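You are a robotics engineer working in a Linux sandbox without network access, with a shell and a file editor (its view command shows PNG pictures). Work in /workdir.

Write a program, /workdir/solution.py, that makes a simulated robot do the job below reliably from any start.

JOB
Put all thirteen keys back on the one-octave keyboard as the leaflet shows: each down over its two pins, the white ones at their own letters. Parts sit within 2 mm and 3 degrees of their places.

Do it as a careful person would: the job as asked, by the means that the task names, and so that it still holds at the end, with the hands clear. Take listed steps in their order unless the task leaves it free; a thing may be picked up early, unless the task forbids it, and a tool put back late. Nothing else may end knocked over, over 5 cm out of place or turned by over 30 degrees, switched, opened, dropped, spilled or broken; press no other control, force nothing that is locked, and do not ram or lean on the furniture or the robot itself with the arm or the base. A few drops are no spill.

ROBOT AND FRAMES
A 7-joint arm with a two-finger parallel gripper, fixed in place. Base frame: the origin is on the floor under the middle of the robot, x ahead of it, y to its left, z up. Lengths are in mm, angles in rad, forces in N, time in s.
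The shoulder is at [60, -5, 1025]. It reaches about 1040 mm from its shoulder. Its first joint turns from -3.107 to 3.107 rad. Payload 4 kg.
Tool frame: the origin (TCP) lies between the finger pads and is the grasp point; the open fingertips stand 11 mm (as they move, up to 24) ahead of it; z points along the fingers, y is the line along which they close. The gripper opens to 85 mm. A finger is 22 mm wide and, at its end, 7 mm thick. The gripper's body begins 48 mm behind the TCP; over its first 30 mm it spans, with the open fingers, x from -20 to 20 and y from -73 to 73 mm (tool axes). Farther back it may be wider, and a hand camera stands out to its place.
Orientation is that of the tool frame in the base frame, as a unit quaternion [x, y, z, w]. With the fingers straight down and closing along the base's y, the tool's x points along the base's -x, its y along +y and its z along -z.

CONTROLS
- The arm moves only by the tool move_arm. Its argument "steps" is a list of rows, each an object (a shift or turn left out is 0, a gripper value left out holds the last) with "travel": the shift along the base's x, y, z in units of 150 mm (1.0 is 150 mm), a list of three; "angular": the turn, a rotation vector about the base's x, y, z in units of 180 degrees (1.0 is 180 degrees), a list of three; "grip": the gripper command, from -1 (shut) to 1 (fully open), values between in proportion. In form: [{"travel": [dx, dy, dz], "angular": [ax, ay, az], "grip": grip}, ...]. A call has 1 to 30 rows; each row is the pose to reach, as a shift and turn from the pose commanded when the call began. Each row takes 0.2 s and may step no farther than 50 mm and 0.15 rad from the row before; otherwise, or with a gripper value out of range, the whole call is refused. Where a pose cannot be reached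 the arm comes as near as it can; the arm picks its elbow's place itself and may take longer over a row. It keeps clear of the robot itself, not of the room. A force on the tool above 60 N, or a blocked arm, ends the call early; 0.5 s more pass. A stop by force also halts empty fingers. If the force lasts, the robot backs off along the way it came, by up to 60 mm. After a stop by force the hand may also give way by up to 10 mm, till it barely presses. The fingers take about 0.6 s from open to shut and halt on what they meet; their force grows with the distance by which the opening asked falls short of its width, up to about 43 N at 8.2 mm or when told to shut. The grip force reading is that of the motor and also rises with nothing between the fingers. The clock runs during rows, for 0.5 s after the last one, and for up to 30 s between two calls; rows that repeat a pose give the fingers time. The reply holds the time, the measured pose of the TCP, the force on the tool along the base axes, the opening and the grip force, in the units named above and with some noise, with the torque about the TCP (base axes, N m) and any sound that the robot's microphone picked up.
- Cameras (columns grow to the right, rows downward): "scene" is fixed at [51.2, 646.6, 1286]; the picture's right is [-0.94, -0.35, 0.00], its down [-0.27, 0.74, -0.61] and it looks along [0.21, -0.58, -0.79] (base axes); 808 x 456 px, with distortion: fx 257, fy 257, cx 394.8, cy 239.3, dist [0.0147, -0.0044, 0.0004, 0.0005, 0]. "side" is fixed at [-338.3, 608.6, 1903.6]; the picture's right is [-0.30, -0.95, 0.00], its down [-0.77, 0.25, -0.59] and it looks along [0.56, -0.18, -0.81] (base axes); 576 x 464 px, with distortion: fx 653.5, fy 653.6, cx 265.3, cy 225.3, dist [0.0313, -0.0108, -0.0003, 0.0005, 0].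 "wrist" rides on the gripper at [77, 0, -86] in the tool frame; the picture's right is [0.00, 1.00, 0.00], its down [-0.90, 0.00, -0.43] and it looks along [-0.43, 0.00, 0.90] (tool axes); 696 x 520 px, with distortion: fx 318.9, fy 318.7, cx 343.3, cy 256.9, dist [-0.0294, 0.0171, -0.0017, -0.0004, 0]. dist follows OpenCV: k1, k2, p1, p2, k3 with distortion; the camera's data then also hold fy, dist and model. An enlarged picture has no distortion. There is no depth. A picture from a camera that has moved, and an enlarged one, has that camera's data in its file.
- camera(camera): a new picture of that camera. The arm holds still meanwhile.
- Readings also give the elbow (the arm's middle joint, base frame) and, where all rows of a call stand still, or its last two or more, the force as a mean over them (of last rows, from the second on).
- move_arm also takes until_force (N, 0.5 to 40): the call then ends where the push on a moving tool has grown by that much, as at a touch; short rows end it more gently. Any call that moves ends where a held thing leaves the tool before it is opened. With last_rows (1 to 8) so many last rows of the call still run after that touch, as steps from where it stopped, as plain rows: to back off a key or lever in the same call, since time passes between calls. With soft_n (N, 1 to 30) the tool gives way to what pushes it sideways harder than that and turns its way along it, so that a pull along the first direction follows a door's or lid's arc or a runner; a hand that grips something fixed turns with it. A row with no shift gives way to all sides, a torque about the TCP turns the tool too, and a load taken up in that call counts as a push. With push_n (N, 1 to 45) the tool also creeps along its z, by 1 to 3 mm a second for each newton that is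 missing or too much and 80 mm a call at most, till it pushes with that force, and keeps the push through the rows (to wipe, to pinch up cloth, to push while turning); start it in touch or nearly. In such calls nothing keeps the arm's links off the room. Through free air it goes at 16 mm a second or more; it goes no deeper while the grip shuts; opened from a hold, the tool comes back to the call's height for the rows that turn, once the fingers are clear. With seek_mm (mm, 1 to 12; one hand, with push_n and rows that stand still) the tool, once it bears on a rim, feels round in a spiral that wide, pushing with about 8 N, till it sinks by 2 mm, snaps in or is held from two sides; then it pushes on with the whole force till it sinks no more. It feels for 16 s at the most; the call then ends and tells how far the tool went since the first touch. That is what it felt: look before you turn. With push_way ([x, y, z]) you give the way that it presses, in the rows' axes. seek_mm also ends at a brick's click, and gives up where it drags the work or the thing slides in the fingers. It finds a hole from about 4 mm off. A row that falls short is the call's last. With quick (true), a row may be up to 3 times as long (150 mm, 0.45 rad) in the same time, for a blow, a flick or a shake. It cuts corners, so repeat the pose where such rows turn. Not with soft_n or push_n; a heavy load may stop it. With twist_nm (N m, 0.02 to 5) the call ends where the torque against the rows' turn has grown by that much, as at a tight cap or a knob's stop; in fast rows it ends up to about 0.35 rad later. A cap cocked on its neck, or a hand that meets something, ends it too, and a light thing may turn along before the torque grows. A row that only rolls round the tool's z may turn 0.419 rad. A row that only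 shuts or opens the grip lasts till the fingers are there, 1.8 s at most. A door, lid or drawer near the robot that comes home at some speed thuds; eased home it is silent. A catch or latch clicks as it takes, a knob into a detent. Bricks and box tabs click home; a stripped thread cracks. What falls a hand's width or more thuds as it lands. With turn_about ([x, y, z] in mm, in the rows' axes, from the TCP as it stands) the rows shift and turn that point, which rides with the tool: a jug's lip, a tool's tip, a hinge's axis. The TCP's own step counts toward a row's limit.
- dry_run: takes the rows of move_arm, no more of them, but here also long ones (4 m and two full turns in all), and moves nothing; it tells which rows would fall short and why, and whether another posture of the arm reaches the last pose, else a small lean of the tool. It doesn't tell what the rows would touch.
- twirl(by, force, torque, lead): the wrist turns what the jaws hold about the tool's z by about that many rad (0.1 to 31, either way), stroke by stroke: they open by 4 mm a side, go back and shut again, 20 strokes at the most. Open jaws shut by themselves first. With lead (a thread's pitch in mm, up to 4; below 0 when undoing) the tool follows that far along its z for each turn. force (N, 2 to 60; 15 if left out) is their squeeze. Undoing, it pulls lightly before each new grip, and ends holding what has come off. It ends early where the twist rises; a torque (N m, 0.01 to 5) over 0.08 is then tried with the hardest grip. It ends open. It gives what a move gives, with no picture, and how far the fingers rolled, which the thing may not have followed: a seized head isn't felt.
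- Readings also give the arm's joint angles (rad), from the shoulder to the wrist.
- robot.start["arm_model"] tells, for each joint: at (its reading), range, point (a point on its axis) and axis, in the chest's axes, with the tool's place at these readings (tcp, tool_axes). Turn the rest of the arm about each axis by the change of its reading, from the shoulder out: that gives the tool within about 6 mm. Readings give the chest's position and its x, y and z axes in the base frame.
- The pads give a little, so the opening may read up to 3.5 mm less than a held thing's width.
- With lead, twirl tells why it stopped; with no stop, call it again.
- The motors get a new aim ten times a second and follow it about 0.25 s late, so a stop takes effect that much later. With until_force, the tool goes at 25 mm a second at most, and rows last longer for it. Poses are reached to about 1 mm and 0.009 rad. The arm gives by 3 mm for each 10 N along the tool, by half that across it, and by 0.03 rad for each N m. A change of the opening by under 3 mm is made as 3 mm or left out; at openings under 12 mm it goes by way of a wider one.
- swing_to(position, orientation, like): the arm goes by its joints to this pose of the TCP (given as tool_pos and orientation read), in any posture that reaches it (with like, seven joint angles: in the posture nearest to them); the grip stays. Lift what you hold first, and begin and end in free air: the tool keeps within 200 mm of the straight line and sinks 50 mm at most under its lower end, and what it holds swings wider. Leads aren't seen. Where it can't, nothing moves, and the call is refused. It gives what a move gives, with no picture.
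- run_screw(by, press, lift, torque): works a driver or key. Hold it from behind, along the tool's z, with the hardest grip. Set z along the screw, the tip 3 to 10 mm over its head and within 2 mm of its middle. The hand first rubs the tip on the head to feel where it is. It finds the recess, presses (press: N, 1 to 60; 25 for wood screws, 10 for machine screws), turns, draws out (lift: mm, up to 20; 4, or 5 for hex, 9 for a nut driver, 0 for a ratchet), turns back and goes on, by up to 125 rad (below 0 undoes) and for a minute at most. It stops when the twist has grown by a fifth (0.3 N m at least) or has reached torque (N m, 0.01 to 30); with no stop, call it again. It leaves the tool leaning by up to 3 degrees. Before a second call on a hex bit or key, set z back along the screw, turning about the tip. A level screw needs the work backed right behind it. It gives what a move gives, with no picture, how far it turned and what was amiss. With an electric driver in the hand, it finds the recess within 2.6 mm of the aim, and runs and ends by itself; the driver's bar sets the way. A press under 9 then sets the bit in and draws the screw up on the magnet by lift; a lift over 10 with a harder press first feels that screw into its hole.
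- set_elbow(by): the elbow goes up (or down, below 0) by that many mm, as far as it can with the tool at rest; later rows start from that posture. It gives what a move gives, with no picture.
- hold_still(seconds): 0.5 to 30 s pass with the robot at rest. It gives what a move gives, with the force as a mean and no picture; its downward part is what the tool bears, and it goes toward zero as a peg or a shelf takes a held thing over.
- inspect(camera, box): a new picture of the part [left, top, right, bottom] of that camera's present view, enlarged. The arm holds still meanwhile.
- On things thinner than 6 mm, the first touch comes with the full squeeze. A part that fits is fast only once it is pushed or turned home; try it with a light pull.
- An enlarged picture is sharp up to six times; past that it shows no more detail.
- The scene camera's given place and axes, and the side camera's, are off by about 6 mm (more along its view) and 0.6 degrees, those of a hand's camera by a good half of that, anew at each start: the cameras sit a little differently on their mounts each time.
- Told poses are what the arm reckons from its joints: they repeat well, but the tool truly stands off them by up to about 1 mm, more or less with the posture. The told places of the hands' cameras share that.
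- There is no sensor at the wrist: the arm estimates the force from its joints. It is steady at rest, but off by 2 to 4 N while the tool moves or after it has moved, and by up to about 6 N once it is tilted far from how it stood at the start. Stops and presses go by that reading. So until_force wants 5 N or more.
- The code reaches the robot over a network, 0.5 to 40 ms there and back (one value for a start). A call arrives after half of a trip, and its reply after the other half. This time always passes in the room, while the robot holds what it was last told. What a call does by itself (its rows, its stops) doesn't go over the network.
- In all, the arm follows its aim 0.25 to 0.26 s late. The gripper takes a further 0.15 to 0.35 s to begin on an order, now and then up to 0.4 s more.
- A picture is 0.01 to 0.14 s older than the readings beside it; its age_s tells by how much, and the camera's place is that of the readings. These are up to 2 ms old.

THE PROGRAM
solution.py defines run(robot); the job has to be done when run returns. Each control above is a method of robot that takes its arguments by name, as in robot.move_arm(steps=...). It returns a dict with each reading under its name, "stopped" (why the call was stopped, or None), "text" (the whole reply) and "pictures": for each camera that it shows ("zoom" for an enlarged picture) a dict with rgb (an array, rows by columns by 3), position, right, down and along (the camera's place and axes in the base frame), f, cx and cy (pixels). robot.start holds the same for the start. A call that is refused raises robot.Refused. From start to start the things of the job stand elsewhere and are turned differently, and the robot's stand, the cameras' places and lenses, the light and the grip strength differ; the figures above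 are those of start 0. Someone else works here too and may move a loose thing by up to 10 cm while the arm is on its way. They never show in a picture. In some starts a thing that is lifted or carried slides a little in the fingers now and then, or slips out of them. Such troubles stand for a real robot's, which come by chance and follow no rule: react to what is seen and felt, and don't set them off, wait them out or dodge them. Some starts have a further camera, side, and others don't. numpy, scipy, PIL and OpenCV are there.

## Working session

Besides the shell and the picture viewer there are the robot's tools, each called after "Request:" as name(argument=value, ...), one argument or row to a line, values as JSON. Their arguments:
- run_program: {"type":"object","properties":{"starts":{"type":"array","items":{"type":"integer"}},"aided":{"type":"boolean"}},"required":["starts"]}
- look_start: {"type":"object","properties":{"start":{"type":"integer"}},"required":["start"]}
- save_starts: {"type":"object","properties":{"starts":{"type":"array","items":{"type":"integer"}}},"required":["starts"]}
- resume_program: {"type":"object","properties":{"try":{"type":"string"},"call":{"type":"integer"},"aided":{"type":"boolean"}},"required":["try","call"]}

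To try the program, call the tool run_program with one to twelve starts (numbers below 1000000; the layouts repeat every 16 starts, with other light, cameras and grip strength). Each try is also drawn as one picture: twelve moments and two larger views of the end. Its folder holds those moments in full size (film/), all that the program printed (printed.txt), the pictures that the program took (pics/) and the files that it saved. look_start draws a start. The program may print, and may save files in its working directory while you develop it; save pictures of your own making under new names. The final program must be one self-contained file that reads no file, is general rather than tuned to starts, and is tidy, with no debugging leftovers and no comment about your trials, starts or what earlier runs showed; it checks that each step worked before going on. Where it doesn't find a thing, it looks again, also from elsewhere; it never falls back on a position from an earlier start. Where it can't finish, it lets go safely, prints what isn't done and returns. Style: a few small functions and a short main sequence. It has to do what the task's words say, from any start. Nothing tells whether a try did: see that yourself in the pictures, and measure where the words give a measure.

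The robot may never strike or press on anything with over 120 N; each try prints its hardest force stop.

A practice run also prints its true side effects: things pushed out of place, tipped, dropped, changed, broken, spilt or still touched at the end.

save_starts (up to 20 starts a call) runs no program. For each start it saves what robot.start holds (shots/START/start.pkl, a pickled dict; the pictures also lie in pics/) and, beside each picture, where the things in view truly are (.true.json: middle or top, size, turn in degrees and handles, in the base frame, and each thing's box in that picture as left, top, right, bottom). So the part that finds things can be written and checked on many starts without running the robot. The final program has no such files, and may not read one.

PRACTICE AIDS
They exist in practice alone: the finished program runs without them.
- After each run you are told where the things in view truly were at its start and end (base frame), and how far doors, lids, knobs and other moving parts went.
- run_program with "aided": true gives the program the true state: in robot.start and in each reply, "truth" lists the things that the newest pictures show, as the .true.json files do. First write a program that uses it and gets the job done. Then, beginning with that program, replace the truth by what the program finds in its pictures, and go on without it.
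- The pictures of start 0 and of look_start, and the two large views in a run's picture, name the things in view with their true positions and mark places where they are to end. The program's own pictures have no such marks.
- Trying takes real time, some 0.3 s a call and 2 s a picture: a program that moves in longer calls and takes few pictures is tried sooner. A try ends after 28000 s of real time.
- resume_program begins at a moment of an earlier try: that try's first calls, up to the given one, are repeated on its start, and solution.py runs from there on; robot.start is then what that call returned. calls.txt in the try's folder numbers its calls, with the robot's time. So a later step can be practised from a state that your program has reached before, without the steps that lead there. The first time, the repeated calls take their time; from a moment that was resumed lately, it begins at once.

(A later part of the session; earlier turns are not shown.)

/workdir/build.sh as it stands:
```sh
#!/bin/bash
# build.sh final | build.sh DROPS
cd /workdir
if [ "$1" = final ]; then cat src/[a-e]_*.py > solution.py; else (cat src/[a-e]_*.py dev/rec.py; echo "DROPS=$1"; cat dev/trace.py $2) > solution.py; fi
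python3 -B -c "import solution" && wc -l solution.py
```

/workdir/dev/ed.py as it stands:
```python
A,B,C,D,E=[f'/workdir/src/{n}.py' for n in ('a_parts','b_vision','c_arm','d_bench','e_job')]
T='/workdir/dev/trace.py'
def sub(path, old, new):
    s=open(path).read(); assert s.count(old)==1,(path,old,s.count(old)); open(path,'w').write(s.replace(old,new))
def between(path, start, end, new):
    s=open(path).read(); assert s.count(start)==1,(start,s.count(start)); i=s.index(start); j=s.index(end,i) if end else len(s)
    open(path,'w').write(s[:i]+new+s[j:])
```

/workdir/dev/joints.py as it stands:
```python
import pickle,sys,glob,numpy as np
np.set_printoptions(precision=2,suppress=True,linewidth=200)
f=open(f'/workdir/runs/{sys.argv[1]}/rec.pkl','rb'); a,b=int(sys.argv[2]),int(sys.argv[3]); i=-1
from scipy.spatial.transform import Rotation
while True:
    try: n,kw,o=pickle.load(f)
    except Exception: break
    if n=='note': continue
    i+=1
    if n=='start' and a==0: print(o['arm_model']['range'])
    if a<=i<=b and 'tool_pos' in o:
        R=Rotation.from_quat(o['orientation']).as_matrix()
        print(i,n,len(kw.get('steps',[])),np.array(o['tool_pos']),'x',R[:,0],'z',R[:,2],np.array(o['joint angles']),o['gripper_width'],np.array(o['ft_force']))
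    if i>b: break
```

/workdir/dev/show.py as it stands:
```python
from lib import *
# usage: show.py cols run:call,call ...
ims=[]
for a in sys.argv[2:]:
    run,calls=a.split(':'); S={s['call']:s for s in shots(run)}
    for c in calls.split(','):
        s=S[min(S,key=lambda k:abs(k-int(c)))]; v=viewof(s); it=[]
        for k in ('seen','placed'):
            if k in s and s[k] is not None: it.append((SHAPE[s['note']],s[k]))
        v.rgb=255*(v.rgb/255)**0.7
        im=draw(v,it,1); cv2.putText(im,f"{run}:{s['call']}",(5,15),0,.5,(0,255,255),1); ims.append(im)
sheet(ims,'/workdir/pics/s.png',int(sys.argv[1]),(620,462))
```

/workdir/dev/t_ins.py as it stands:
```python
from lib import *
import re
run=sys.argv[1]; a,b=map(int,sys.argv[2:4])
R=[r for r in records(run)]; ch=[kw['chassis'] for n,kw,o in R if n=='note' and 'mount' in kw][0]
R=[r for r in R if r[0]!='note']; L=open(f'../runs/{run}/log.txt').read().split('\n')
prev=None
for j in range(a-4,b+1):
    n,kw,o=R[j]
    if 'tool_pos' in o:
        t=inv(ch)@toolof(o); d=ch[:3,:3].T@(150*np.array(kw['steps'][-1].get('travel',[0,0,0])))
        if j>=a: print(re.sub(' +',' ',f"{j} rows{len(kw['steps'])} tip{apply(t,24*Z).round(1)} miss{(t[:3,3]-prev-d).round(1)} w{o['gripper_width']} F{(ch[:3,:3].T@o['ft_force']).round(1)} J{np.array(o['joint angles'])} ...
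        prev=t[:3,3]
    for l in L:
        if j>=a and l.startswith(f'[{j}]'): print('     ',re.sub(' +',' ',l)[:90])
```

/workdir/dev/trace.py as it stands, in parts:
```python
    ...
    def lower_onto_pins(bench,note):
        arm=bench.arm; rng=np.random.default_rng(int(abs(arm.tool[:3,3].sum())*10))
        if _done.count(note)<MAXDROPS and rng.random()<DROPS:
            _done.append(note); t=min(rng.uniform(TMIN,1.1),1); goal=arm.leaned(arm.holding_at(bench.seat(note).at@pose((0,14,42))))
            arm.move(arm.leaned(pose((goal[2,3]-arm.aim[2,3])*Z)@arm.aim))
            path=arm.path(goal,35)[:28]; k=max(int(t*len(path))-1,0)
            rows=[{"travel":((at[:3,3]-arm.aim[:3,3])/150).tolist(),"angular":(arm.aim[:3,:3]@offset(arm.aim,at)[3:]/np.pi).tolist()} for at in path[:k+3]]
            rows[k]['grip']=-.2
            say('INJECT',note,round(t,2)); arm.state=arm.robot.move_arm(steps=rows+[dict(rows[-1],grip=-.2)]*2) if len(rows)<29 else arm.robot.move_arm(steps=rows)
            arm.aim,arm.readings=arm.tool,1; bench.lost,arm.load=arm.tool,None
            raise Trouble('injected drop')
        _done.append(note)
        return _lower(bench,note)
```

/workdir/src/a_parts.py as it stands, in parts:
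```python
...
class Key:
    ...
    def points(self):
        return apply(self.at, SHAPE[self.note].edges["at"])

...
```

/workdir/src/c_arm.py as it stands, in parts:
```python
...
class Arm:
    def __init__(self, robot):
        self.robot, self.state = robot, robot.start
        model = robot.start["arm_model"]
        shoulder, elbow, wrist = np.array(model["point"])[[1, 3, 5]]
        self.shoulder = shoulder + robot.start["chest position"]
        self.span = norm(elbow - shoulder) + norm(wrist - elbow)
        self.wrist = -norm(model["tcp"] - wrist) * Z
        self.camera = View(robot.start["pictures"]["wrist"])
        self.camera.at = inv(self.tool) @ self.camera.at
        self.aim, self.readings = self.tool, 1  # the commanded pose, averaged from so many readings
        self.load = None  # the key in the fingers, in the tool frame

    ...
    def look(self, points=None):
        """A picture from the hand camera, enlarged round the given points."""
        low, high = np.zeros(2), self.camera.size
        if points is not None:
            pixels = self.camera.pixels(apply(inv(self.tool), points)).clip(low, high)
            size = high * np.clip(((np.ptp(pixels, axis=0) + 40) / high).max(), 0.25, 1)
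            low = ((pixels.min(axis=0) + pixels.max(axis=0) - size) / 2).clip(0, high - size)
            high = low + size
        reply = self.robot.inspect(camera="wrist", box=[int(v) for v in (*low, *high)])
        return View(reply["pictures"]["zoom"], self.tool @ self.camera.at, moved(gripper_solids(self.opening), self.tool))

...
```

```bash
cd /workdir/dev; (python3 t_ins.py 018_start6001 330 340; python3 t_ins.py 018_start5034 337 347; python3 t_ins.py 018_start6011 310 320) | cut -c1-80 | grep -v "rows2"; python3 show.py 3 018_start6001:331,311,290 018_start5034:338,320 016_start5017:314
```

```text
      [330] chassis True 0.98 [ 0.27 -0.02 0. 0. 0. 0.03]
      [331] held A# True 0.75 [0.21 0.57 0.63 0.34 0.01 0.03]
332 rows7 tip[50.2 8. 56.8] miss[-0.2 -0.2 0. ] w11.6 F[-1.1 0.9 -0.1] J[ 0.56 1
333 rows10 tip[50.4 7.7 53. ] miss[ 0.1 -0.4 12.2] w11.6 F[-0.3 0.2 0.8] J[ 0.56
      [333] # move_arm ["stopped in row 8: the force on the tool changed by as m
      [336] chassis True 0.99 [-0.8 0.41 0. 0. 0. 0.15]
      [337] held A# True 0.85 [-0.01 0.03 0.08 0.22 -0.02 0.01]
338 rows6 tip[48.3 8.4 55.6] miss[-0.5 -0.7 -0.8] w11.6 F[-0.6 0.5 -0.2] J[ 0.57
339 rows9 tip[49. 8.4 40.4] miss[ 0.5 -0. 0.5] w11.6 F[ 0.2 -1. 0.4] J[ 0.56 1.2
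      [339] let go [495.9 516.1 787.3] yaw 56.0 pitch -0.0 roll 0.1
340 rows3 tip[49.1 8.4 40.5] miss[0.1 0.1 0.1] w15.6 F[-0.2 -0.9 0.6] J[ 0.56 1.
      [337] chassis True 0.99 [ 0.02 -0.18 0. 0. 0. -0.04]
      [338] held G# True 0.92 [-0.32 0.09 0.84 0.17 -0.16 -0.42]
339 rows7 tip[50.7 8.1 58.3] miss[ 0.2 -0.3 0.2] w11.6 F[-1. 1.8 3. ] J[ 0.59 0.
340 rows11 tip[50.6 9.3 54.2] miss[-0.1 1.1 14.5] w11.6 F[-0.3 1.3 1.7] J[ 0.59 
      [340] # move_arm ["stopped in row 8: the force on the tool changed by as m
      [343] chassis True 0.99 [ 0.02 -0.13 0. 0. 0. 0.05]
      [344] held G# True 0.94 [-0.04 0.04 0.12 0.06 -0.1 -0.14]
345 rows6 tip[51.1 7.9 57.8] miss[0.6 0.1 0.5] w11.6 F[-0.1 0.4 0.8] J[ 0.58 0.9
346 rows11 tip[50.4 8.4 39.9] miss[-0.5 0.3 0.6] w11.6 F[-1.3 3.2 3.6] J[ 0.58 0
      [346] let go [571.5 387.5 784.9] yaw -45.0 pitch 0.2 roll 0.3
347 rows3 tip[51.3 8.3 39. ] miss[ 0.7 -0.1 -0.9] w16.0 F[-0.9 0.5 0.8] J[ 0.59 
      [310] chassis True 0.98 [-0.09 0.23 0. 0. 0. -0.04]
      [311] held A# True 0.76 [-0.08 0.41 0.4 0.28 -0.02 -0.17]
312 rows6 tip[24.1 8.2 56.5] miss[ 0.5 -0.1 -0.9] w11.6 F[0.9 3. 2.9] J[ 0.38 0.
313 rows11 tip[24.2 8.4 52.6] miss[ 0.3 0.3 14.5] w11.6 F[-0.6 1.3 2.1] J[ 0.39 
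      [313] # move_arm ["stopped in row 7: the force on the tool changed by as m
      [316] chassis True 0.98 [-0.37 0.05 0. 0. 0. 0.05]
      [317] held A# True 0.84 [-0.02 0.07 0.1 -0.03 -0.05 -0.06]
318 rows6 tip[22.8 7.9 56.7] miss[-0.2 -0.1 -0. ] w11.6 F[0.5 3.2 2. ] J[ 0.39 0
319 rows10 tip[23.3 8.1 38.3] miss[ 0.4 0.2 -0.4] w11.6 F[0. 1.2 2.2] J[ 0.4 0.8
      [319] let go [409.7 365.6 784.3] yaw 20.7 pitch -0.2 roll -0.2
320 rows3 tip[23.3 8. 38.5] miss[ 0.2 -0.2 0.2] w15.6 F[-1. 1.4 2.7] J[ 0.4 0.86
```

View /workdir/pics/s.png

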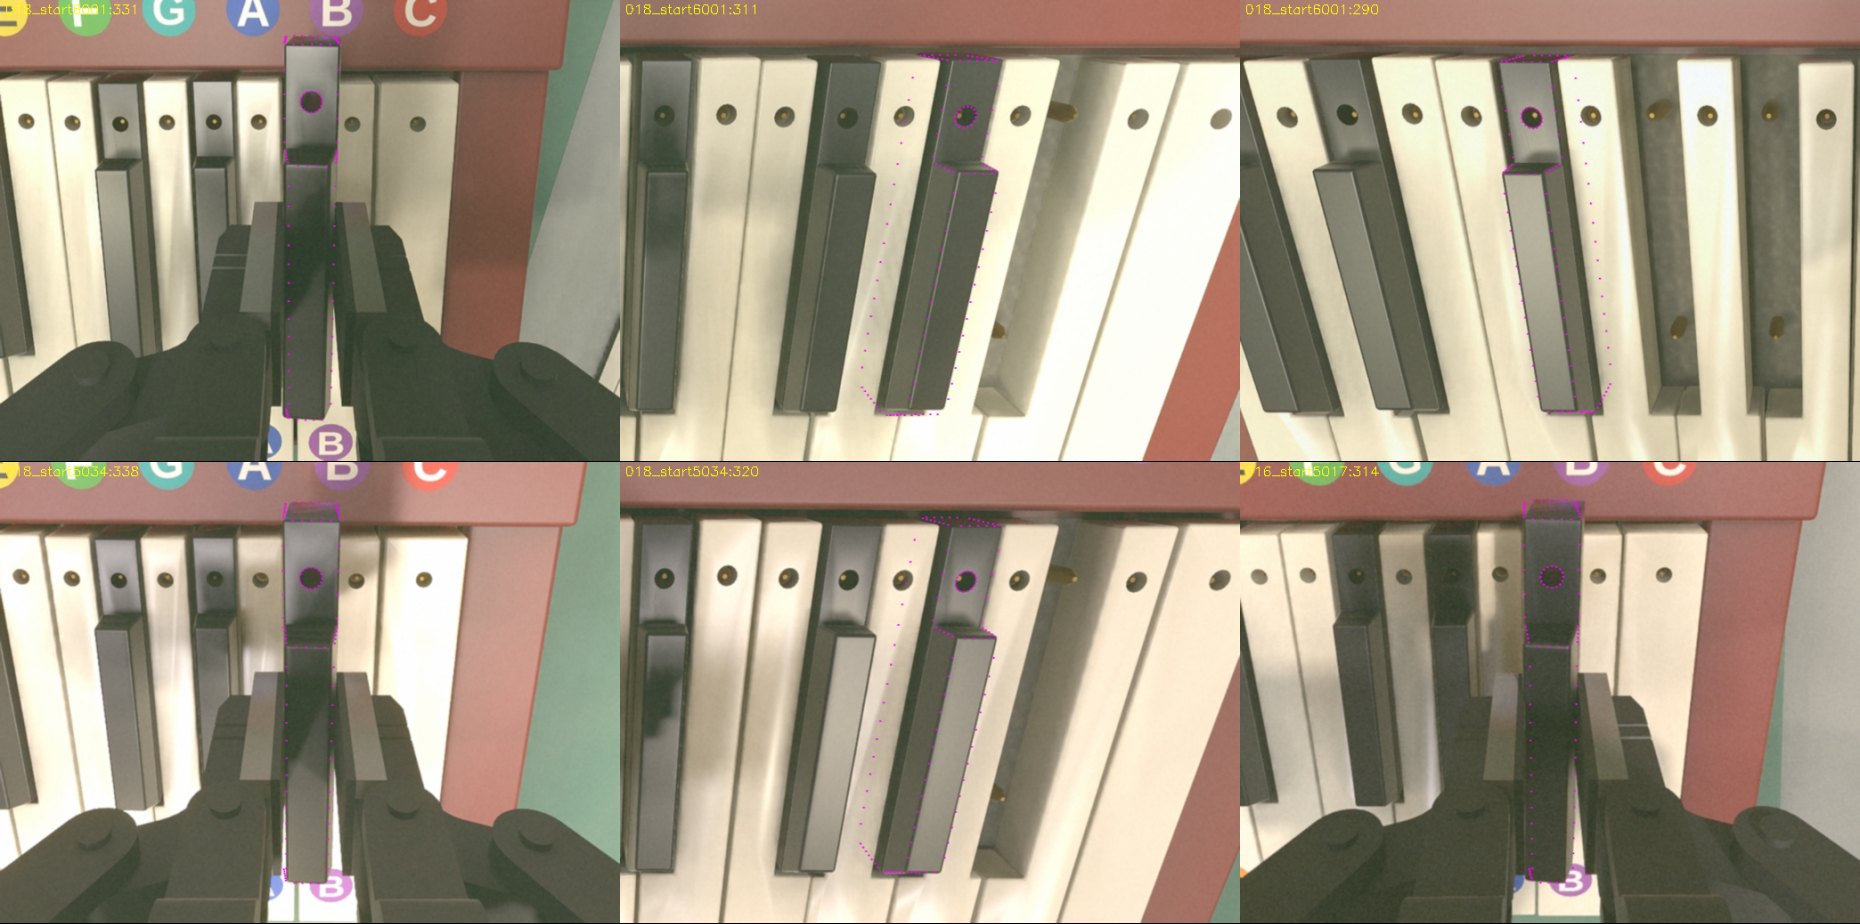

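```bash
cd /workdir; cat > /tmp/e.py <<'EOF'
exec(open('/workdir/dev/ed.py').read())
sub(C,'''        """A picture from the hand camera, enlarged round the given points."""
''','''        """A picture from the hand camera once the arm has settled, enlarged round the given points."""
        if self.state is not self.at_rest:
            self.state = self.at_rest = self.robot.hold_still(seconds=0.5)
''')
sub(C,'''        self.robot, self.state = robot, robot.start
''','''        self.robot = robot
        self.state = self.at_rest = robot.start
''')
EOF
python3 /tmp/e.py; ./build.sh 0.35; sed -i "s/np.array(kw\['steps'\]\[-1\]/np.array(kw.get('steps',[{}])[-1]/; s/len(kw\['steps'\])/len(kw.get('steps',[]))/" dev/t_ins.py
```

```text
1301 solution.py
```

Request:
run_program(
  starts=[7003,7020,7037,7054],
  aided=true,
)

```text
start 7003: the program crashed; ended at 116 s after 93 calls; force stops 0; side effects: none; picture: runs/019_start7003/film.png
truly, at the start (base frame, mm): keyboard chassis middle [390.0, 350.0, 764.0], turned 20.0 degrees; white key middle [522.0, 167.0, 755.0], turned -45.0 degrees; white key middle [209.0, 479.0, 755.0], turned -45.0 degrees; white key middle [595.0, 20.0, 754.0], turned -128.0 degrees; white key middle [136.0, 553.0, 755.0], turned -45.0 degrees; white key middle [246.0, 443.0, 755.0], turned -45.0 degrees; white key middle [559.0, 130.0, 755.0], turned -45.0 degrees; white key middle [173.0, 516.0, 755.0], turned -45.0 degrees; white key middle [485.0, 204.0, 755.0], turned -45.0 degrees; black key middle [234.0, 647.0, 761.0], turned -21.0 degrees; black key middle [308.0, 591.0, 761.0], turned -45.0 degrees; black key middle [351.0, 549.0, 761.0], turned -45.0 degrees; black key middle [602.0, 298.0, 761.0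], turned -45.0 degrees; black key middle [648.0, 252.0, 761.0], turned -45.0 degrees; work mat middle [412.0, 369.0, 743.0], turned -45.0 degrees; leaflet middle [603.0, 604.0, 873.0], turned -37.0 degrees
truly, at the end (base frame, mm): keyboard chassis middle [390.0, 350.0, 764.0], turned 20.0 degrees; white key middle [400.0, 257.0, 768.0], turned 110.0 degrees; white key middle [209.0, 479.0, 755.0], turned -45.0 degrees; white key middle [595.0, 20.0, 754.0], turned -128.0 degrees; white key middle [136.0, 553.0, 755.0], turned -45.0 degrees; white key middle [246.0, 443.0, 755.0], turned -45.0 degrees; white key middle [559.0, 130.0, 755.0], turned -45.0 degrees; white key middle [173.0, 516.0, 755.0], turned -45.0 degrees; white key middle [485.0, 204.0, 755.0], turned -45.0 degrees; black key middle [234.0, 647.0, 761.0], turned -21.0 degrees; black key middle [308.0, 591.0, 761.0], turned -45.0 degrees; black key middle [351.0, 549.0, 761.0], turned -45.0 degrees; black key middle [602.0, 298.0, 761.0], turned -45.0 degrees; black key middle [648.0, 252.0, 761.0], turned -45.0 degrees; work mat middle [412.0, 369.0, 743.0], turned -45.0 degrees; leaflet middle [603.0, 604.0, 873.0], turned -37.0 degrees
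C: the fingers met something on the way down
C: it is no longer where it was seen
C: injected drop
Traceback (most recent call last):
  File "solution.py", line 1233, in run
    REC=_Rec(robot); _run(REC)
                     ~~~~^^^^^
  File "solution.py", line 1200, in run
    put_back(bench, note)
    ~~~~~~~~^^^^^^^^^^^^^
  File "solution.py", line 1170, in put_back
    fit_one(bench, note, attempt=setbacks)
    ~~~~~~~^^^^^^^^^^^^^^^^^^^^^^^^^^^^^^^
  File "solution.py", line 1153, in fit_one
    pick_up(bench, bench.find(note), attempt)
                   ~~~~~~~~~~^^^^^^
  File "solution.py", line 916, in find
    if lost and lost.score > 0.6:
       ^^^^
ValueError: The truth value of an array with more than one element is ambiguous. Use a.any() or a.all()

start 7020: the program crashed; ended at 83 s after 72 calls; force stops 0; side effects: none; picture: runs/019_start7020/film.png
truly, at the start (base frame, mm): keyboard chassis middle [519.0, 416.0, 764.0], turned -45.0 degrees; white key middle [617.0, 201.0, 755.0], turned -45.0 degrees; white key middle [304.0, 512.0, 755.0], turned -45.0 degrees; white key middle [691.0, 128.0, 755.0], turned -45.0 degrees; white key middle [202.0, 600.0, 755.0], turned 133.0 degrees; white key middle [341.0, 476.0, 755.0], turned -45.0 degrees; white key middle [654.0, 164.0, 755.0], turned -45.0 degrees; white key middle [267.0, 549.0, 755.0], turned -45.0 degrees; white key middle [580.0, 238.0, 755.0], turned -45.0 degrees; black key middle [360.0, 667.0, 761.0], turned -45.0 degrees; black key middle [402.0, 624.0, 761.0], turned -45.0 degrees; black key middle [445.0, 582.0, 761.0], turned -45.0 degrees; black key middle [697.0, 332.0, 761.0], turned -45.0 degrees; black key middle [743.0, 286.0, 761.0],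 turned -45.0 degrees; work mat middle [506.0, 403.0, 743.0], turned -45.0 degrees
truly, at the end (base frame, mm): keyboard chassis middle [519.0, 416.0, 764.0], turned -45.0 degrees; white key middle [606.0, 223.0, 755.0], turned -43.0 degrees; white key middle [304.0, 512.0, 755.0], turned -45.0 degrees; white key middle [691.0, 128.0, 755.0], turned -45.0 degrees; white key middle [202.0, 600.0, 755.0], turned 133.0 degrees; white key middle [341.0, 476.0, 755.0], turned -45.0 degrees; white key middle [654.0, 164.0, 755.0], turned -45.0 degrees; white key middle [267.0, 549.0, 755.0], turned -45.0 degrees; white key middle [580.0, 238.0, 755.0], turned -45.0 degrees; black key middle [360.0, 667.0, 761.0], turned -45.0 degrees; black key middle [402.0, 624.0, 761.0], turned -45.0 degrees; black key middle [445.0, 582.0, 761.0], turned -45.0 degrees; black key middle [697.0, 332.0, 761.0], turned -45.0 degrees; black key middle [743.0, 286.0, 761.0], turned -45.0 degrees; work mat middle [506.0, 403.0, 743.0], turned -45.0 degrees; leaflet middle [695.0, 642.0, 873.0], turned -40.0 degrees
C: injected drop
Traceback (most recent call last):
  File "solution.py", line 1233, in run
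    REC=_Rec(robot); _run(REC)
                     ~~~~^^^^^
  File "solution.py", line 1200, in run
    put_back(bench, note)
    ~~~~~~~~^^^^^^^^^^^^^
  File "solution.py", line 1170, in put_back
    fit_one(bench, note, attempt=setbacks)
    ~~~~~~~^^^^^^^^^^^^^^^^^^^^^^^^^^^^^^^
  File "solution.py", line 1153, in fit_one
    pick_up(bench, bench.find(note), attempt)
                   ~~~~~~~~~~^^^^^^
  File "solution.py", line 916, in find
    if lost and lost.score > 0.6:
       ^^^^
ValueError: The truth value of an array with more than one element is ambiguous. Use a.any() or a.all()

start 7037: the program crashed; ended at 88 s after 73 calls; force stops 0; side effects: none; picture: runs/019_start7037/film.png
truly, at the start (base frame, mm): keyboard chassis middle [378.0, 346.0, 764.0], turned -45.0 degrees; white key middle [477.0, 131.0, 755.0], turned -45.0 degrees; white key middle [163.0, 443.0, 755.0], turned -45.0 degrees; white key middle [564.0, 4.0, 754.0], turned -138.0 degrees; white key middle [89.0, 516.0, 755.0], turned -45.0 degrees; white key middle [200.0, 406.0, 755.0], turned -45.0 degrees; white key middle [514.0, 95.0, 755.0], turned -45.0 degrees; white key middle [126.0, 479.0, 755.0], turned -45.0 degrees; white key middle [440.0, 168.0, 755.0], turned -45.0 degrees; black key middle [219.0, 597.0, 761.0], turned -45.0 degrees; black key middle [262.0, 555.0, 761.0], turned -45.0 degrees; black key middle [304.0, 513.0, 761.0], turned -45.0 degrees; black key middle [556.0, 262.0, 761.0], turned -45.0 degrees; black key middle [602.0, 217.0, 761.0], turned -45.0 degrees; work mat middle [366.0, 333.0, 743.0], turned -45.0 degrees
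truly, at the end (base frame, mm): keyboard chassis middle [378.0, 346.0, 764.0], turned -45.0 degrees; white key middle [335.0, 371.0, 784.0], turned -41.0 degrees; white key middle [163.0, 443.0, 755.0], turned -45.0 degrees; white key middle [564.0, 4.0, 754.0], turned -138.0 degrees; white key middle [89.0, 516.0, 755.0], turned -45.0 degrees; white key middle [200.0, 406.0, 755.0], turned -45.0 degrees; white key middle [514.0, 95.0, 755.0], turned -45.0 degrees; white key middle [126.0, 479.0, 755.0], turned -45.0 degrees; white key middle [440.0, 168.0, 755.0], turned -45.0 degrees; black key middle [219.0, 597.0, 761.0], turned -45.0 degrees; black key middle [262.0, 555.0, 761.0], turned -45.0 degrees; black key middle [304.0, 513.0, 761.0], turned -45.0 degrees; black key middle [556.0, 262.0, 761.0], turned -45.0 degrees; black key middle [602.0, 217.0, 761.0], turned -45.0 degrees; work mat middle [366.0, 333.0, 743.0], turned -45.0 degrees; leaflet middle [614.0, 505.0, 873.0], turned -44.0 degrees
C: injected drop
Traceback (most recent call last):
  File "solution.py", line 1233, in run
    REC=_Rec(robot); _run(REC)
                     ~~~~^^^^^
  File "solution.py", line 1200, in run
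    put_back(bench, note)
    ~~~~~~~~^^^^^^^^^^^^^
  File "solution.py", line 1170, in put_back
    fit_one(bench, note, attempt=setbacks)
    ~~~~~~~^^^^^^^^^^^^^^^^^^^^^^^^^^^^^^^
  File "solution.py", line 1153, in fit_one
    pick_up(bench, bench.find(note), attempt)
                   ~~~~~~~~~~^^^^^^
  File "solution.py", line 916, in find
    if lost and lost.score > 0.6:
       ^^^^
ValueError: The truth value of an array with more than one element is ambiguous. Use a.any() or a.all()

start 7054: the program crashed; ended at 124 s after 104 calls; force stops 0; side effects: none; picture: runs/019_start7054/film.png
truly, at the start (base frame, mm): keyboard chassis middle [358.0, 365.0, 764.0], turned 44.0 degrees; white key middle [522.0, 167.0, 755.0], turned -45.0 degrees; white key middle [209.0, 479.0, 755.0], turned -45.0 degrees; white key middle [633.0, 59.0, 754.0], turned -112.0 degrees; white key middle [103.0, 535.0, 755.0], turned 149.0 degrees; white key middle [246.0, 443.0, 755.0], turned -45.0 degrees; white key middle [559.0, 130.0, 755.0], turned -45.0 degrees; white key middle [173.0, 516.0, 755.0], turned -45.0 degrees; white key middle [485.0, 204.0, 755.0], turned -45.0 degrees; black key middle [227.0, 664.0, 761.0], turned 57.0 degrees; black key middle [308.0, 591.0, 761.0], turned -45.0 degrees; black key middle [351.0, 549.0, 761.0], turned -45.0 degrees; black key middle [562.0, 309.0, 761.0], turned -112.0 degrees; black key middle [648.0, 252.0, 761.0], turned -45.0 degrees; work mat middle [412.0, 369.0, 743.0], turned -45.0 degrees
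truly, at the end (base frame, mm): keyboard chassis middle [358.0, 365.0, 764.0], turned 44.0 degrees; white key middle [312.0, 295.0, 775.0], turned 44.0 degrees; white key middle [182.0, 431.0, 755.0], turned 167.0 degrees; white key middle [633.0, 58.0, 754.0], turned -112.0 degrees; white key middle [103.0, 535.0, 755.0], turned 149.0 degrees; white key middle [246.0, 443.0, 755.0], turned -45.0 degrees; white key middle [559.0, 130.0, 755.0], turned -45.0 degrees; white key middle [172.0, 516.0, 755.0], turned -45.0 degrees; white key middle [485.0, 204.0, 755.0], turned -45.0 degrees; black key middle [227.0, 664.0, 761.0], turned 57.0 degrees; black key middle [308.0, 591.0, 761.0], turned -45.0 degrees; black key middle [351.0, 549.0, 761.0], turned -45.0 degrees; black key middle [562.0, 309.0, 761.0], turned -112.0 degrees; black key middle [648.0, 252.0, 761.0], turned -45.0 degrees; work mat middle [412.0, 369.0, 743.0], turned -45.0 degrees; leaflet middle [631.0, 559.0, 873.0], turned -50.0 degrees
D: injected drop
Traceback (most recent call last):
  File "solution.py", line 1233, in run
    REC=_Rec(robot); _run(REC)
                     ~~~~^^^^^
  File "solution.py", line 1200, in run
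    put_back(bench, note)
    ~~~~~~~~^^^^^^^^^^^^^
  File "solution.py", line 1170, in put_back
    fit_one(bench, note, attempt=setbacks)
    ~~~~~~~^^^^^^^^^^^^^^^^^^^^^^^^^^^^^^^
  File "solution.py", line 1153, in fit_one
    pick_up(bench, bench.find(note), attempt)
                   ~~~~~~~~~~^^^^^^
  File "solution.py", line 916, in find
    if lost and lost.score > 0.6:
       ^^^^
ValueError: The truth value of an array with more than one element is ambiguous. Use a.any() or a.all()
```

```bash
cd /workdir; sed -i 's/bench.lost,arm.load=arm.tool,None/bench.lost,arm.load=Key(note,arm.tool@arm.load.at),None/' dev/trace.py; awk -F'[][]' '$2>=20 && $2<=80' runs/019_start7003/log.txt | grep -v "#  *[-0-9]" | sed 's/  */ /g' | cut -c1-130 | head -50
```

```text
[21] sight 0.9 [394.4 347.5 745.7] yaw 20.2 pitch -0.1 roll -0.1
[21] rms 0.17 [-0.26 0.09 -0.1 ]
[21] mount True [ 74.09 -0.06 -85.63] [390.5 350.1 746.8] yaw 20.5 pitch 0.0 roll -0.0
[28] recognise 16 high C 0.97 [485.1 203.4 755. ] yaw -45.1 pitch 0.5 roll 0.0 err 1
[28] add high C 0.97 [485.1 203.4 755. ] yaw -45.1 pitch 0.5 roll 0.0 err 1
[29] recognise 14 C 0.97 [518.8 169.6 755.6] yaw -44.9 pitch -0.5 roll -0.4 err 1
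[29] add C 0.97 [518.8 169.6 755.6] yaw -44.9 pitch -0.5 roll -0.4 err 1
[30] recognise 12 E 0.97 [592.1 16.7 755.1] yaw -128.4 pitch -4.0 roll 0.6 err 1
[30] add E 0.97 [592.1 16.7 755.1] yaw -128.4 pitch -4.0 roll 0.6 err 1
[31] recognise 10 A 1.00 [559.7 128.9 755.5] yaw -45.0 pitch -0.1 roll 2.8 err 1
[31] add A 1.00 [559.7 128.9 755.5] yaw -45.0 pitch -0.1 roll 2.8 err 1
[41] recognise 8 D 0.38 [740.3 465.3 756.2] yaw 152.2 pitch -1.5 roll -5.8 err 99
[50] recognise 8 D 0.99 [209.7 479.3 755.6] yaw -45.0 pitch 0.3 roll -0.8 err 1
[50] add D 0.99 [209.7 479.3 755.6] yaw -45.0 pitch 0.3 roll -0.8 err 1
[51] recognise 6 B 0.95 [176.1 512.8 755.8] yaw -45.0 pitch 0.1 roll 2.3 err 1
[51] add B 0.95 [176.1 512.8 755.8] yaw -45.0 pitch 0.1 roll 2.3 err 1
[52] recognise 4 G 0.96 [245.2 443.7 755.9] yaw -45.0 pitch 0.0 roll -0.5 err 1
[52] add G 0.96 [245.2 443.7 755.9] yaw -45.0 pitch 0.0 roll -0.5 err 1
[53] recognise 2 F -0.05 [ 75.9 441. 756. ] yaw 44.9 pitch 0.2 roll -0.9 err 99
[54] recognise 2 F 0.95 [132.4 556.5 755.7] yaw -45.0 pitch -0.1 roll -0.1 err 1
[54] add F 0.95 [132.4 556.5 755.7] yaw -45.0 pitch -0.1 roll -0.1 err 1
[63] recognise 8 C 0.97 [519.1 170.5 756.1] yaw -45.0 pitch 0.4 roll 0.6 err 1
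[63] hover C 0.96 [519.1 170.4 755.7] yaw -45.0 pitch 0.0 roll 0.0 err 1
[66] # move_arm ["stopped in row 10: the force on the tool changed by as much as was asked; the commanded pose now lies on the row
[66] PRINT C: the fingers met something on the way down
[69] add C 0.96 [519.1 170.4 755.7] yaw -45.0 pitch 0.0 roll 0.0 err 39
[72] recognise 8 F 0.24 [530.9 159.4 762.9] yaw -43.9 pitch 6.3 roll -1.1 err 35
[72] PRINT C: it is no longer where it was seen
[79] recognise 8 C 0.97 [556.2 182.8 755.1] yaw -44.3 pitch 0.3 roll -3.8 err 1
[79] add C 0.97 [556.2 182.8 755.1] yaw -44.3 pitch 0.3 roll -3.8 err 1
```

```bash
cd /workdir; grep -h " C 0" runs/018_start6011/log.txt | sed 's/  */ /g' | cut -c1-100 | head; cd dev; python3 joints.py 019_start7003 61 69 | cut -c1-170; python3 joints.py 018_start6011 52 55 | cut -c1-170;  python3 show.py 2 019_start7003:63,72 018_start6011:51,59
```

```text
[20] recognise 16 C 0.97 [518.5 169.9 755.6] yaw -45.0 pitch -0.8 roll 5.3
[20] add C 0.97 [518.5 169.9 755.6] yaw -45.0 pitch -0.8 roll 5.3
[21] recognise 14 high C 0.97 [485.4 203. 754.6] yaw -45.3 pitch 0.8 roll 0.1
[21] add high C 0.97 [485.4 203. 754.6] yaw -45.3 pitch 0.8 roll 0.1
[51] recognise 8 C 0.94 [519. 170.1 755.4] yaw -45.1 pitch 0.3 roll 0.7
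[51] hover C 0.91 [518.9 169.9 754.9] yaw -45.1 pitch 0.0 roll 0.0
[57] add C 0.91 [518.9 169.9 754.9] yaw -45.1 pitch 0.0 roll 0.0
[65] recognise 16 C 0.93 [582.7 210. 755.9] yaw -45.6 pitch 0.1 roll -5.3
[65] add C 0.93 [582.7 210. 755.9] yaw -45.6 pitch 0.1 roll -5.3
[71] recognise 8 C 0.95 [582.1 211.4 755.9] yaw -45.4 pitch 0.6 roll 0.3
61 move_arm 16 [530.8 181.2 828.1] x [ 0.7   0.71 -0.01] z [-0.   -0.01 -1.  ] [ 0.41  0.7   0.06  1.59 -0.04  0.85  0.45] 85.1 [ 0.7 -1.2 -0.6]
62 hold_still 0 [530.6 181.5 828.4] x [ 0.7   0.71 -0.01] z [-0.   -0.01 -1.  ] [ 0.41  0.7   0.06  1.6  -0.04  0.85  0.45] 85.1 [ 0.7 -1.3 -0.6]
64 move_arm 3 [530.8 181.6 827.9] x [ 0.7   0.71 -0.01] z [-0.   -0.01 -1.  ] [ 0.41  0.7   0.06  1.6  -0.04  0.85  0.45] 27.5 [ 0.6 -1.7  0. ]
65 move_arm 2 [530.2 181.6 806.3] x [0.7  0.71 0.  ] z [ 0. -0. -1.] [ 0.4   0.73  0.05  1.62 -0.04  0.79  0.46] 27.5 [ 1.1 -1.3 -0.9]
66 move_arm 11 [530.4 181.9 787.8] x [0.7  0.71 0.  ] z [ 0. -0. -1.] [ 0.4   0.76  0.05  1.64 -0.04  0.74  0.46] 27.5 [ 1.7 -2.2  1.4]
67 move_arm 3 [530.5 181.7 787.8] x [0.7  0.71 0.  ] z [ 0. -0. -1.] [ 0.4   0.76  0.05  1.64 -0.04  0.74  0.46] 31.7 [ 2.2 -2.7 -0.2]
68 move_arm 6 [530.2 182.  832.9] x [0.7  0.71 0.  ] z [ 0. -0. -1.] [ 0.4   0.69  0.05  1.61 -0.04  0.85  0.45] 31.7 [ 0.4 -1.8 -1. ]
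69 move_arm 3 [530.2 181.9 832.8] x [0.7  0.71 0.  ] z [ 0. -0. -1.] [ 0.4   0.69  0.05  1.61 -0.04  0.85  0.45] 85.1 [ 0.4 -1.9 -0.9]
52 move_arm 3 [535.2 176.9 827.8] x [ 0.71  0.71 -0.02] z [-0.07  0.05 -1.  ] [ 0.06  0.79 -0.43  1.52  0.27  0.95  0.24] 27.6 [-1.6  1.8  0.5]
53 move_arm 2 [530.4 181.2 805.3] x [0.71 0.71 0.  ] z [ 0.  0. -1.] [ 0.14  0.77 -0.36  1.61  0.34  0.82  0.14] 27.6 [0.1 0.4 2.7]
54 move_arm 11 [530.8 181.  787.4] x [0.71 0.71 0.  ] z [ 0.01 -0.   -1.  ] [ 0.16  0.8  -0.34  1.63  0.36  0.77  0.12] 27.6 [-0.6  2.   2.7]
55 move_arm 3 [530.7 181.  787.3] x [0.71 0.71 0.  ] z [ 0.01 -0.   -1.  ] [ 0.16  0.8  -0.34  1.63  0.36  0.77  0.12] 31.6 [-0.8  1.9  1.6]
```

View /workdir/pics/s.png

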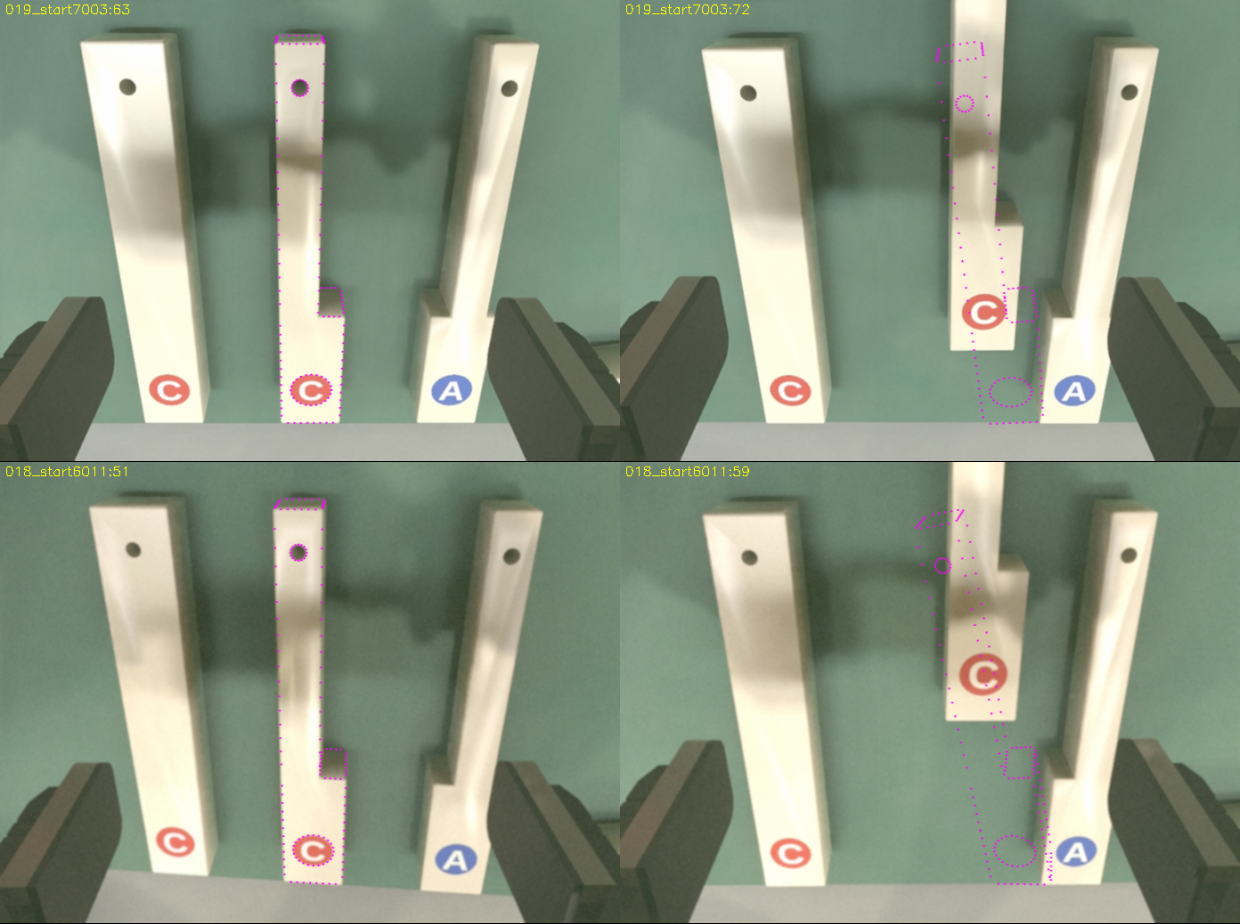

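```bash
cd /workdir && cat build.sh && wc -l src/*.py && cat dev/trace.py && ls runs | tail
```

```text
#!/bin/bash
# build.sh final | build.sh DROPS
cd /workdir
if [ "$1" = final ]; then cat src/[a-e]_*.py > solution.py; else (cat src/[a-e]_*.py dev/rec.py; echo "DROPS=$1"; cat dev/trace.py $2) > solution.py; fi
python3 -B -c "import solution" && wc -l solution.py
  256 src/a_parts.py
  246 src/b_vision.py
  142 src/c_arm.py
  289 src/d_bench.py
  274 src/e_job.py
 1207 total

# ---- development tracing and injected drops
import time as _time, builtins as _b
DEG=np.array([1,1,1,57.3,57.3,57.3])
def brief(at): return f"{at[:3,3].round(1)} yaw {np.degrees(wrap(bearing(at[:3,1])-np.pi/2)):.1f} pitch {np.degrees(np.arcsin(np.clip(at[2,1],-1,1))):.1f} roll {np.degrees(np.arctan2(-at[2,0],at[2,2])):.1f}"
def kb(k): return 'None' if k is None else f'{k.note} {k.score:.2f} {brief(k.at)}'+_err(k)
def _err(k):
    T=REC.truth
    if not T: return ''
    T=T['things'] if isinstance(T,dict) else T
    c=apply(k.at,((HEAD_X[k.note]-TAIL_X[k.note]) if k.note in WHITES else 0,0,0))
    return ' err %.0f'%min([norm(np.array(t['centre'])-c) for t in T if t['name'].startswith('white' if k.note in WHITES else 'black')]+[99])
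def print(*a,**k):
    _b.print(*a,**k)
    if 'file' not in k: say('PRINT',*a)
def _wrap(owner,name,after=None,before=None):
    f=owner[name] if isinstance(owner,dict) else getattr(owner,name)
    def g(*a,**k):
        c=before(*a,**k) if before else None
        r=f(*a,**k)
        if after: after(r,c,*a,**k)
        return r
    owner.__setitem__(name,g) if isinstance(owner,dict) else setattr(owner,name,g)
G=globals()
def _state(b): return dict(chassis=b.chassis,seated=list(b.seated),loose=[(k.note,k.at) for k in b.loose])
_wrap(Bench,'sight_chassis',lambda r,c,*a,**k: say('sight',round(r[1],2),brief(r[0])))
_wrap(Bench,'calibrate',lambda r,c,b: (say('mount',r,b.arm.camera.at[:3,3],brief(b.chassis)),REC.note(mount=b.arm.camera.at,chassis=b.chassis)))
_wrap(G,'least_squares',lambda r,c,*a,**k: say('rms',r.fun.std().round(2),r.x[3:6]*57.3))
def _rec(r,c,b,view,guesses):
    if view.f>340: say('  recognise',len(guesses),kb(r)); REC.note(note=r.note,seen=r.at,state=_state(b),guess=guesses[0].at)
_wrap(Bench,'recognise',_rec)
_wrap(Bench,'add',lambda r,c,b,k: say('add',kb(k)))
_wrap(Bench,'scan',None,lambda b,*a,**k: REC.note(state=_state(b)))
_wrap(Bench,'search_keyboard',lambda r,c,b,n: REC.note(kbsearch=n,state=c),lambda b,n: (say('SEARCH KEYBOARD'),_state(b))[1])
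def _hunt(r,c,m,g,effort):
    if effort>10: say('  hunt',effort,kb(r),f'{_time.process_time()-c:.1f}s')
    REC.note(note=r.note,seen=r.at)
_wrap(G,'hunt',_hunt,lambda *a: _time.process_time())
_wrap(Arm,'unwind',lambda r,c,a: say('UNWIND',np.array(c),np.array(a.state['joint angles'])),lambda a: a.state['joint angles'])
_wrap(Bench,'chassis_in_place',lambda r,c,b,v: say(' chassis',r,round(LAST['fit'][1],2),offset(c,b.chassis)*DEG),lambda b,v: b.chassis)
LAST={}
_wrap(G,'fit',lambda r,c,*a,**k: LAST.update(fit=r))
def _fk(r,c,views,guess,*a,**k):
    LAST.update(key=r,guess=guess)
_wrap(G,'fit_key',_fk)
_wrap(G,'approach',lambda r,c,b,k,a: say('hover',kb(r)))
_wrap(G,'pick_up',lambda r,c,b,k,a: (say('picked',b.arm.opening,b.arm.state['finger_force'],round(LAST['key'].score,2),offset(LAST['guess'].at,LAST['key'].at)*DEG),REC.note(note=k.note,seen=LAST['key'].at)))
_wrap(G,'check_load',lambda r,c,arm: (say('held',arm.load.note,r,round(arm.load.score,2),offset(c,arm.load.at)*DEG),REC.note(note=arm.load.note,seen=arm.tool@arm.load.at,held=c)),lambda arm: arm.load.at)
_wrap(G,'look_at_seat',lambda r,c,b,n: (say('placed',n,*map(bool,r),round(LAST['key'].score,2),offset(LAST['guess'].at,LAST['key'].at)*DEG),REC.note(note=n,seen=LAST['key'].at,state=_state(b),seatcheck=1)))
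_wrap(G,'press_home',lambda r,c,b,n: say('PRESS',n,r))
_wrap(G,'set_down',lambda r,c,b: say('SETDOWN',kb(b.loose[-1]),np.array(b.arm.state['joint angles'])))
_wrap(G,'let_go',None,lambda arm: arm.load and say(' let go',brief(arm.tool@arm.load.at)))
if DROPS:
    _lower=lower_onto_pins; _done=[]; MAXDROPS=1; TMIN=-.1
    def lower_onto_pins(bench,note):
        arm=bench.arm; rng=np.random.default_rng(int(abs(arm.tool[:3,3].sum())*10))
        if _done.count(note)<MAXDROPS and rng.random()<DROPS:
            _done.append(note); t=min(rng.uniform(TMIN,1.1),1); goal=arm.leaned(arm.holding_at(bench.seat(note).at@pose((0,14,42))))
            arm.move(arm.leaned(pose((goal[2,3]-arm.aim[2,3])*Z)@arm.aim))
            path=arm.path(goal,35)[:28]; k=max(int(t*len(path))-1,0)
            rows=[{"travel":((at[:3,3]-arm.aim[:3,3])/150).tolist(),"angular":(arm.aim[:3,:3]@offset(arm.aim,at)[3:]/np.pi).tolist()} for at in path[:k+3]]
            rows[k]['grip']=-.2
            say('INJECT',note,round(t,2)); arm.state=arm.robot.move_arm(steps=rows+[dict(rows[-1],grip=-.2)]*2) if len(rows)<29 else arm.robot.move_arm(steps=rows)
            arm.aim,arm.readings=arm.tool,1; bench.lost,arm.load=Key(note,arm.tool@arm.load.at),None
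            raise Trouble('injected drop')
        _done.append(note)
        return _lower(bench,note)
016_start5085
018_start5034
018_start5051
018_start6001
018_start6008
018_start6011
019_start7003
019_start7020
019_start7037
019_start7054
```

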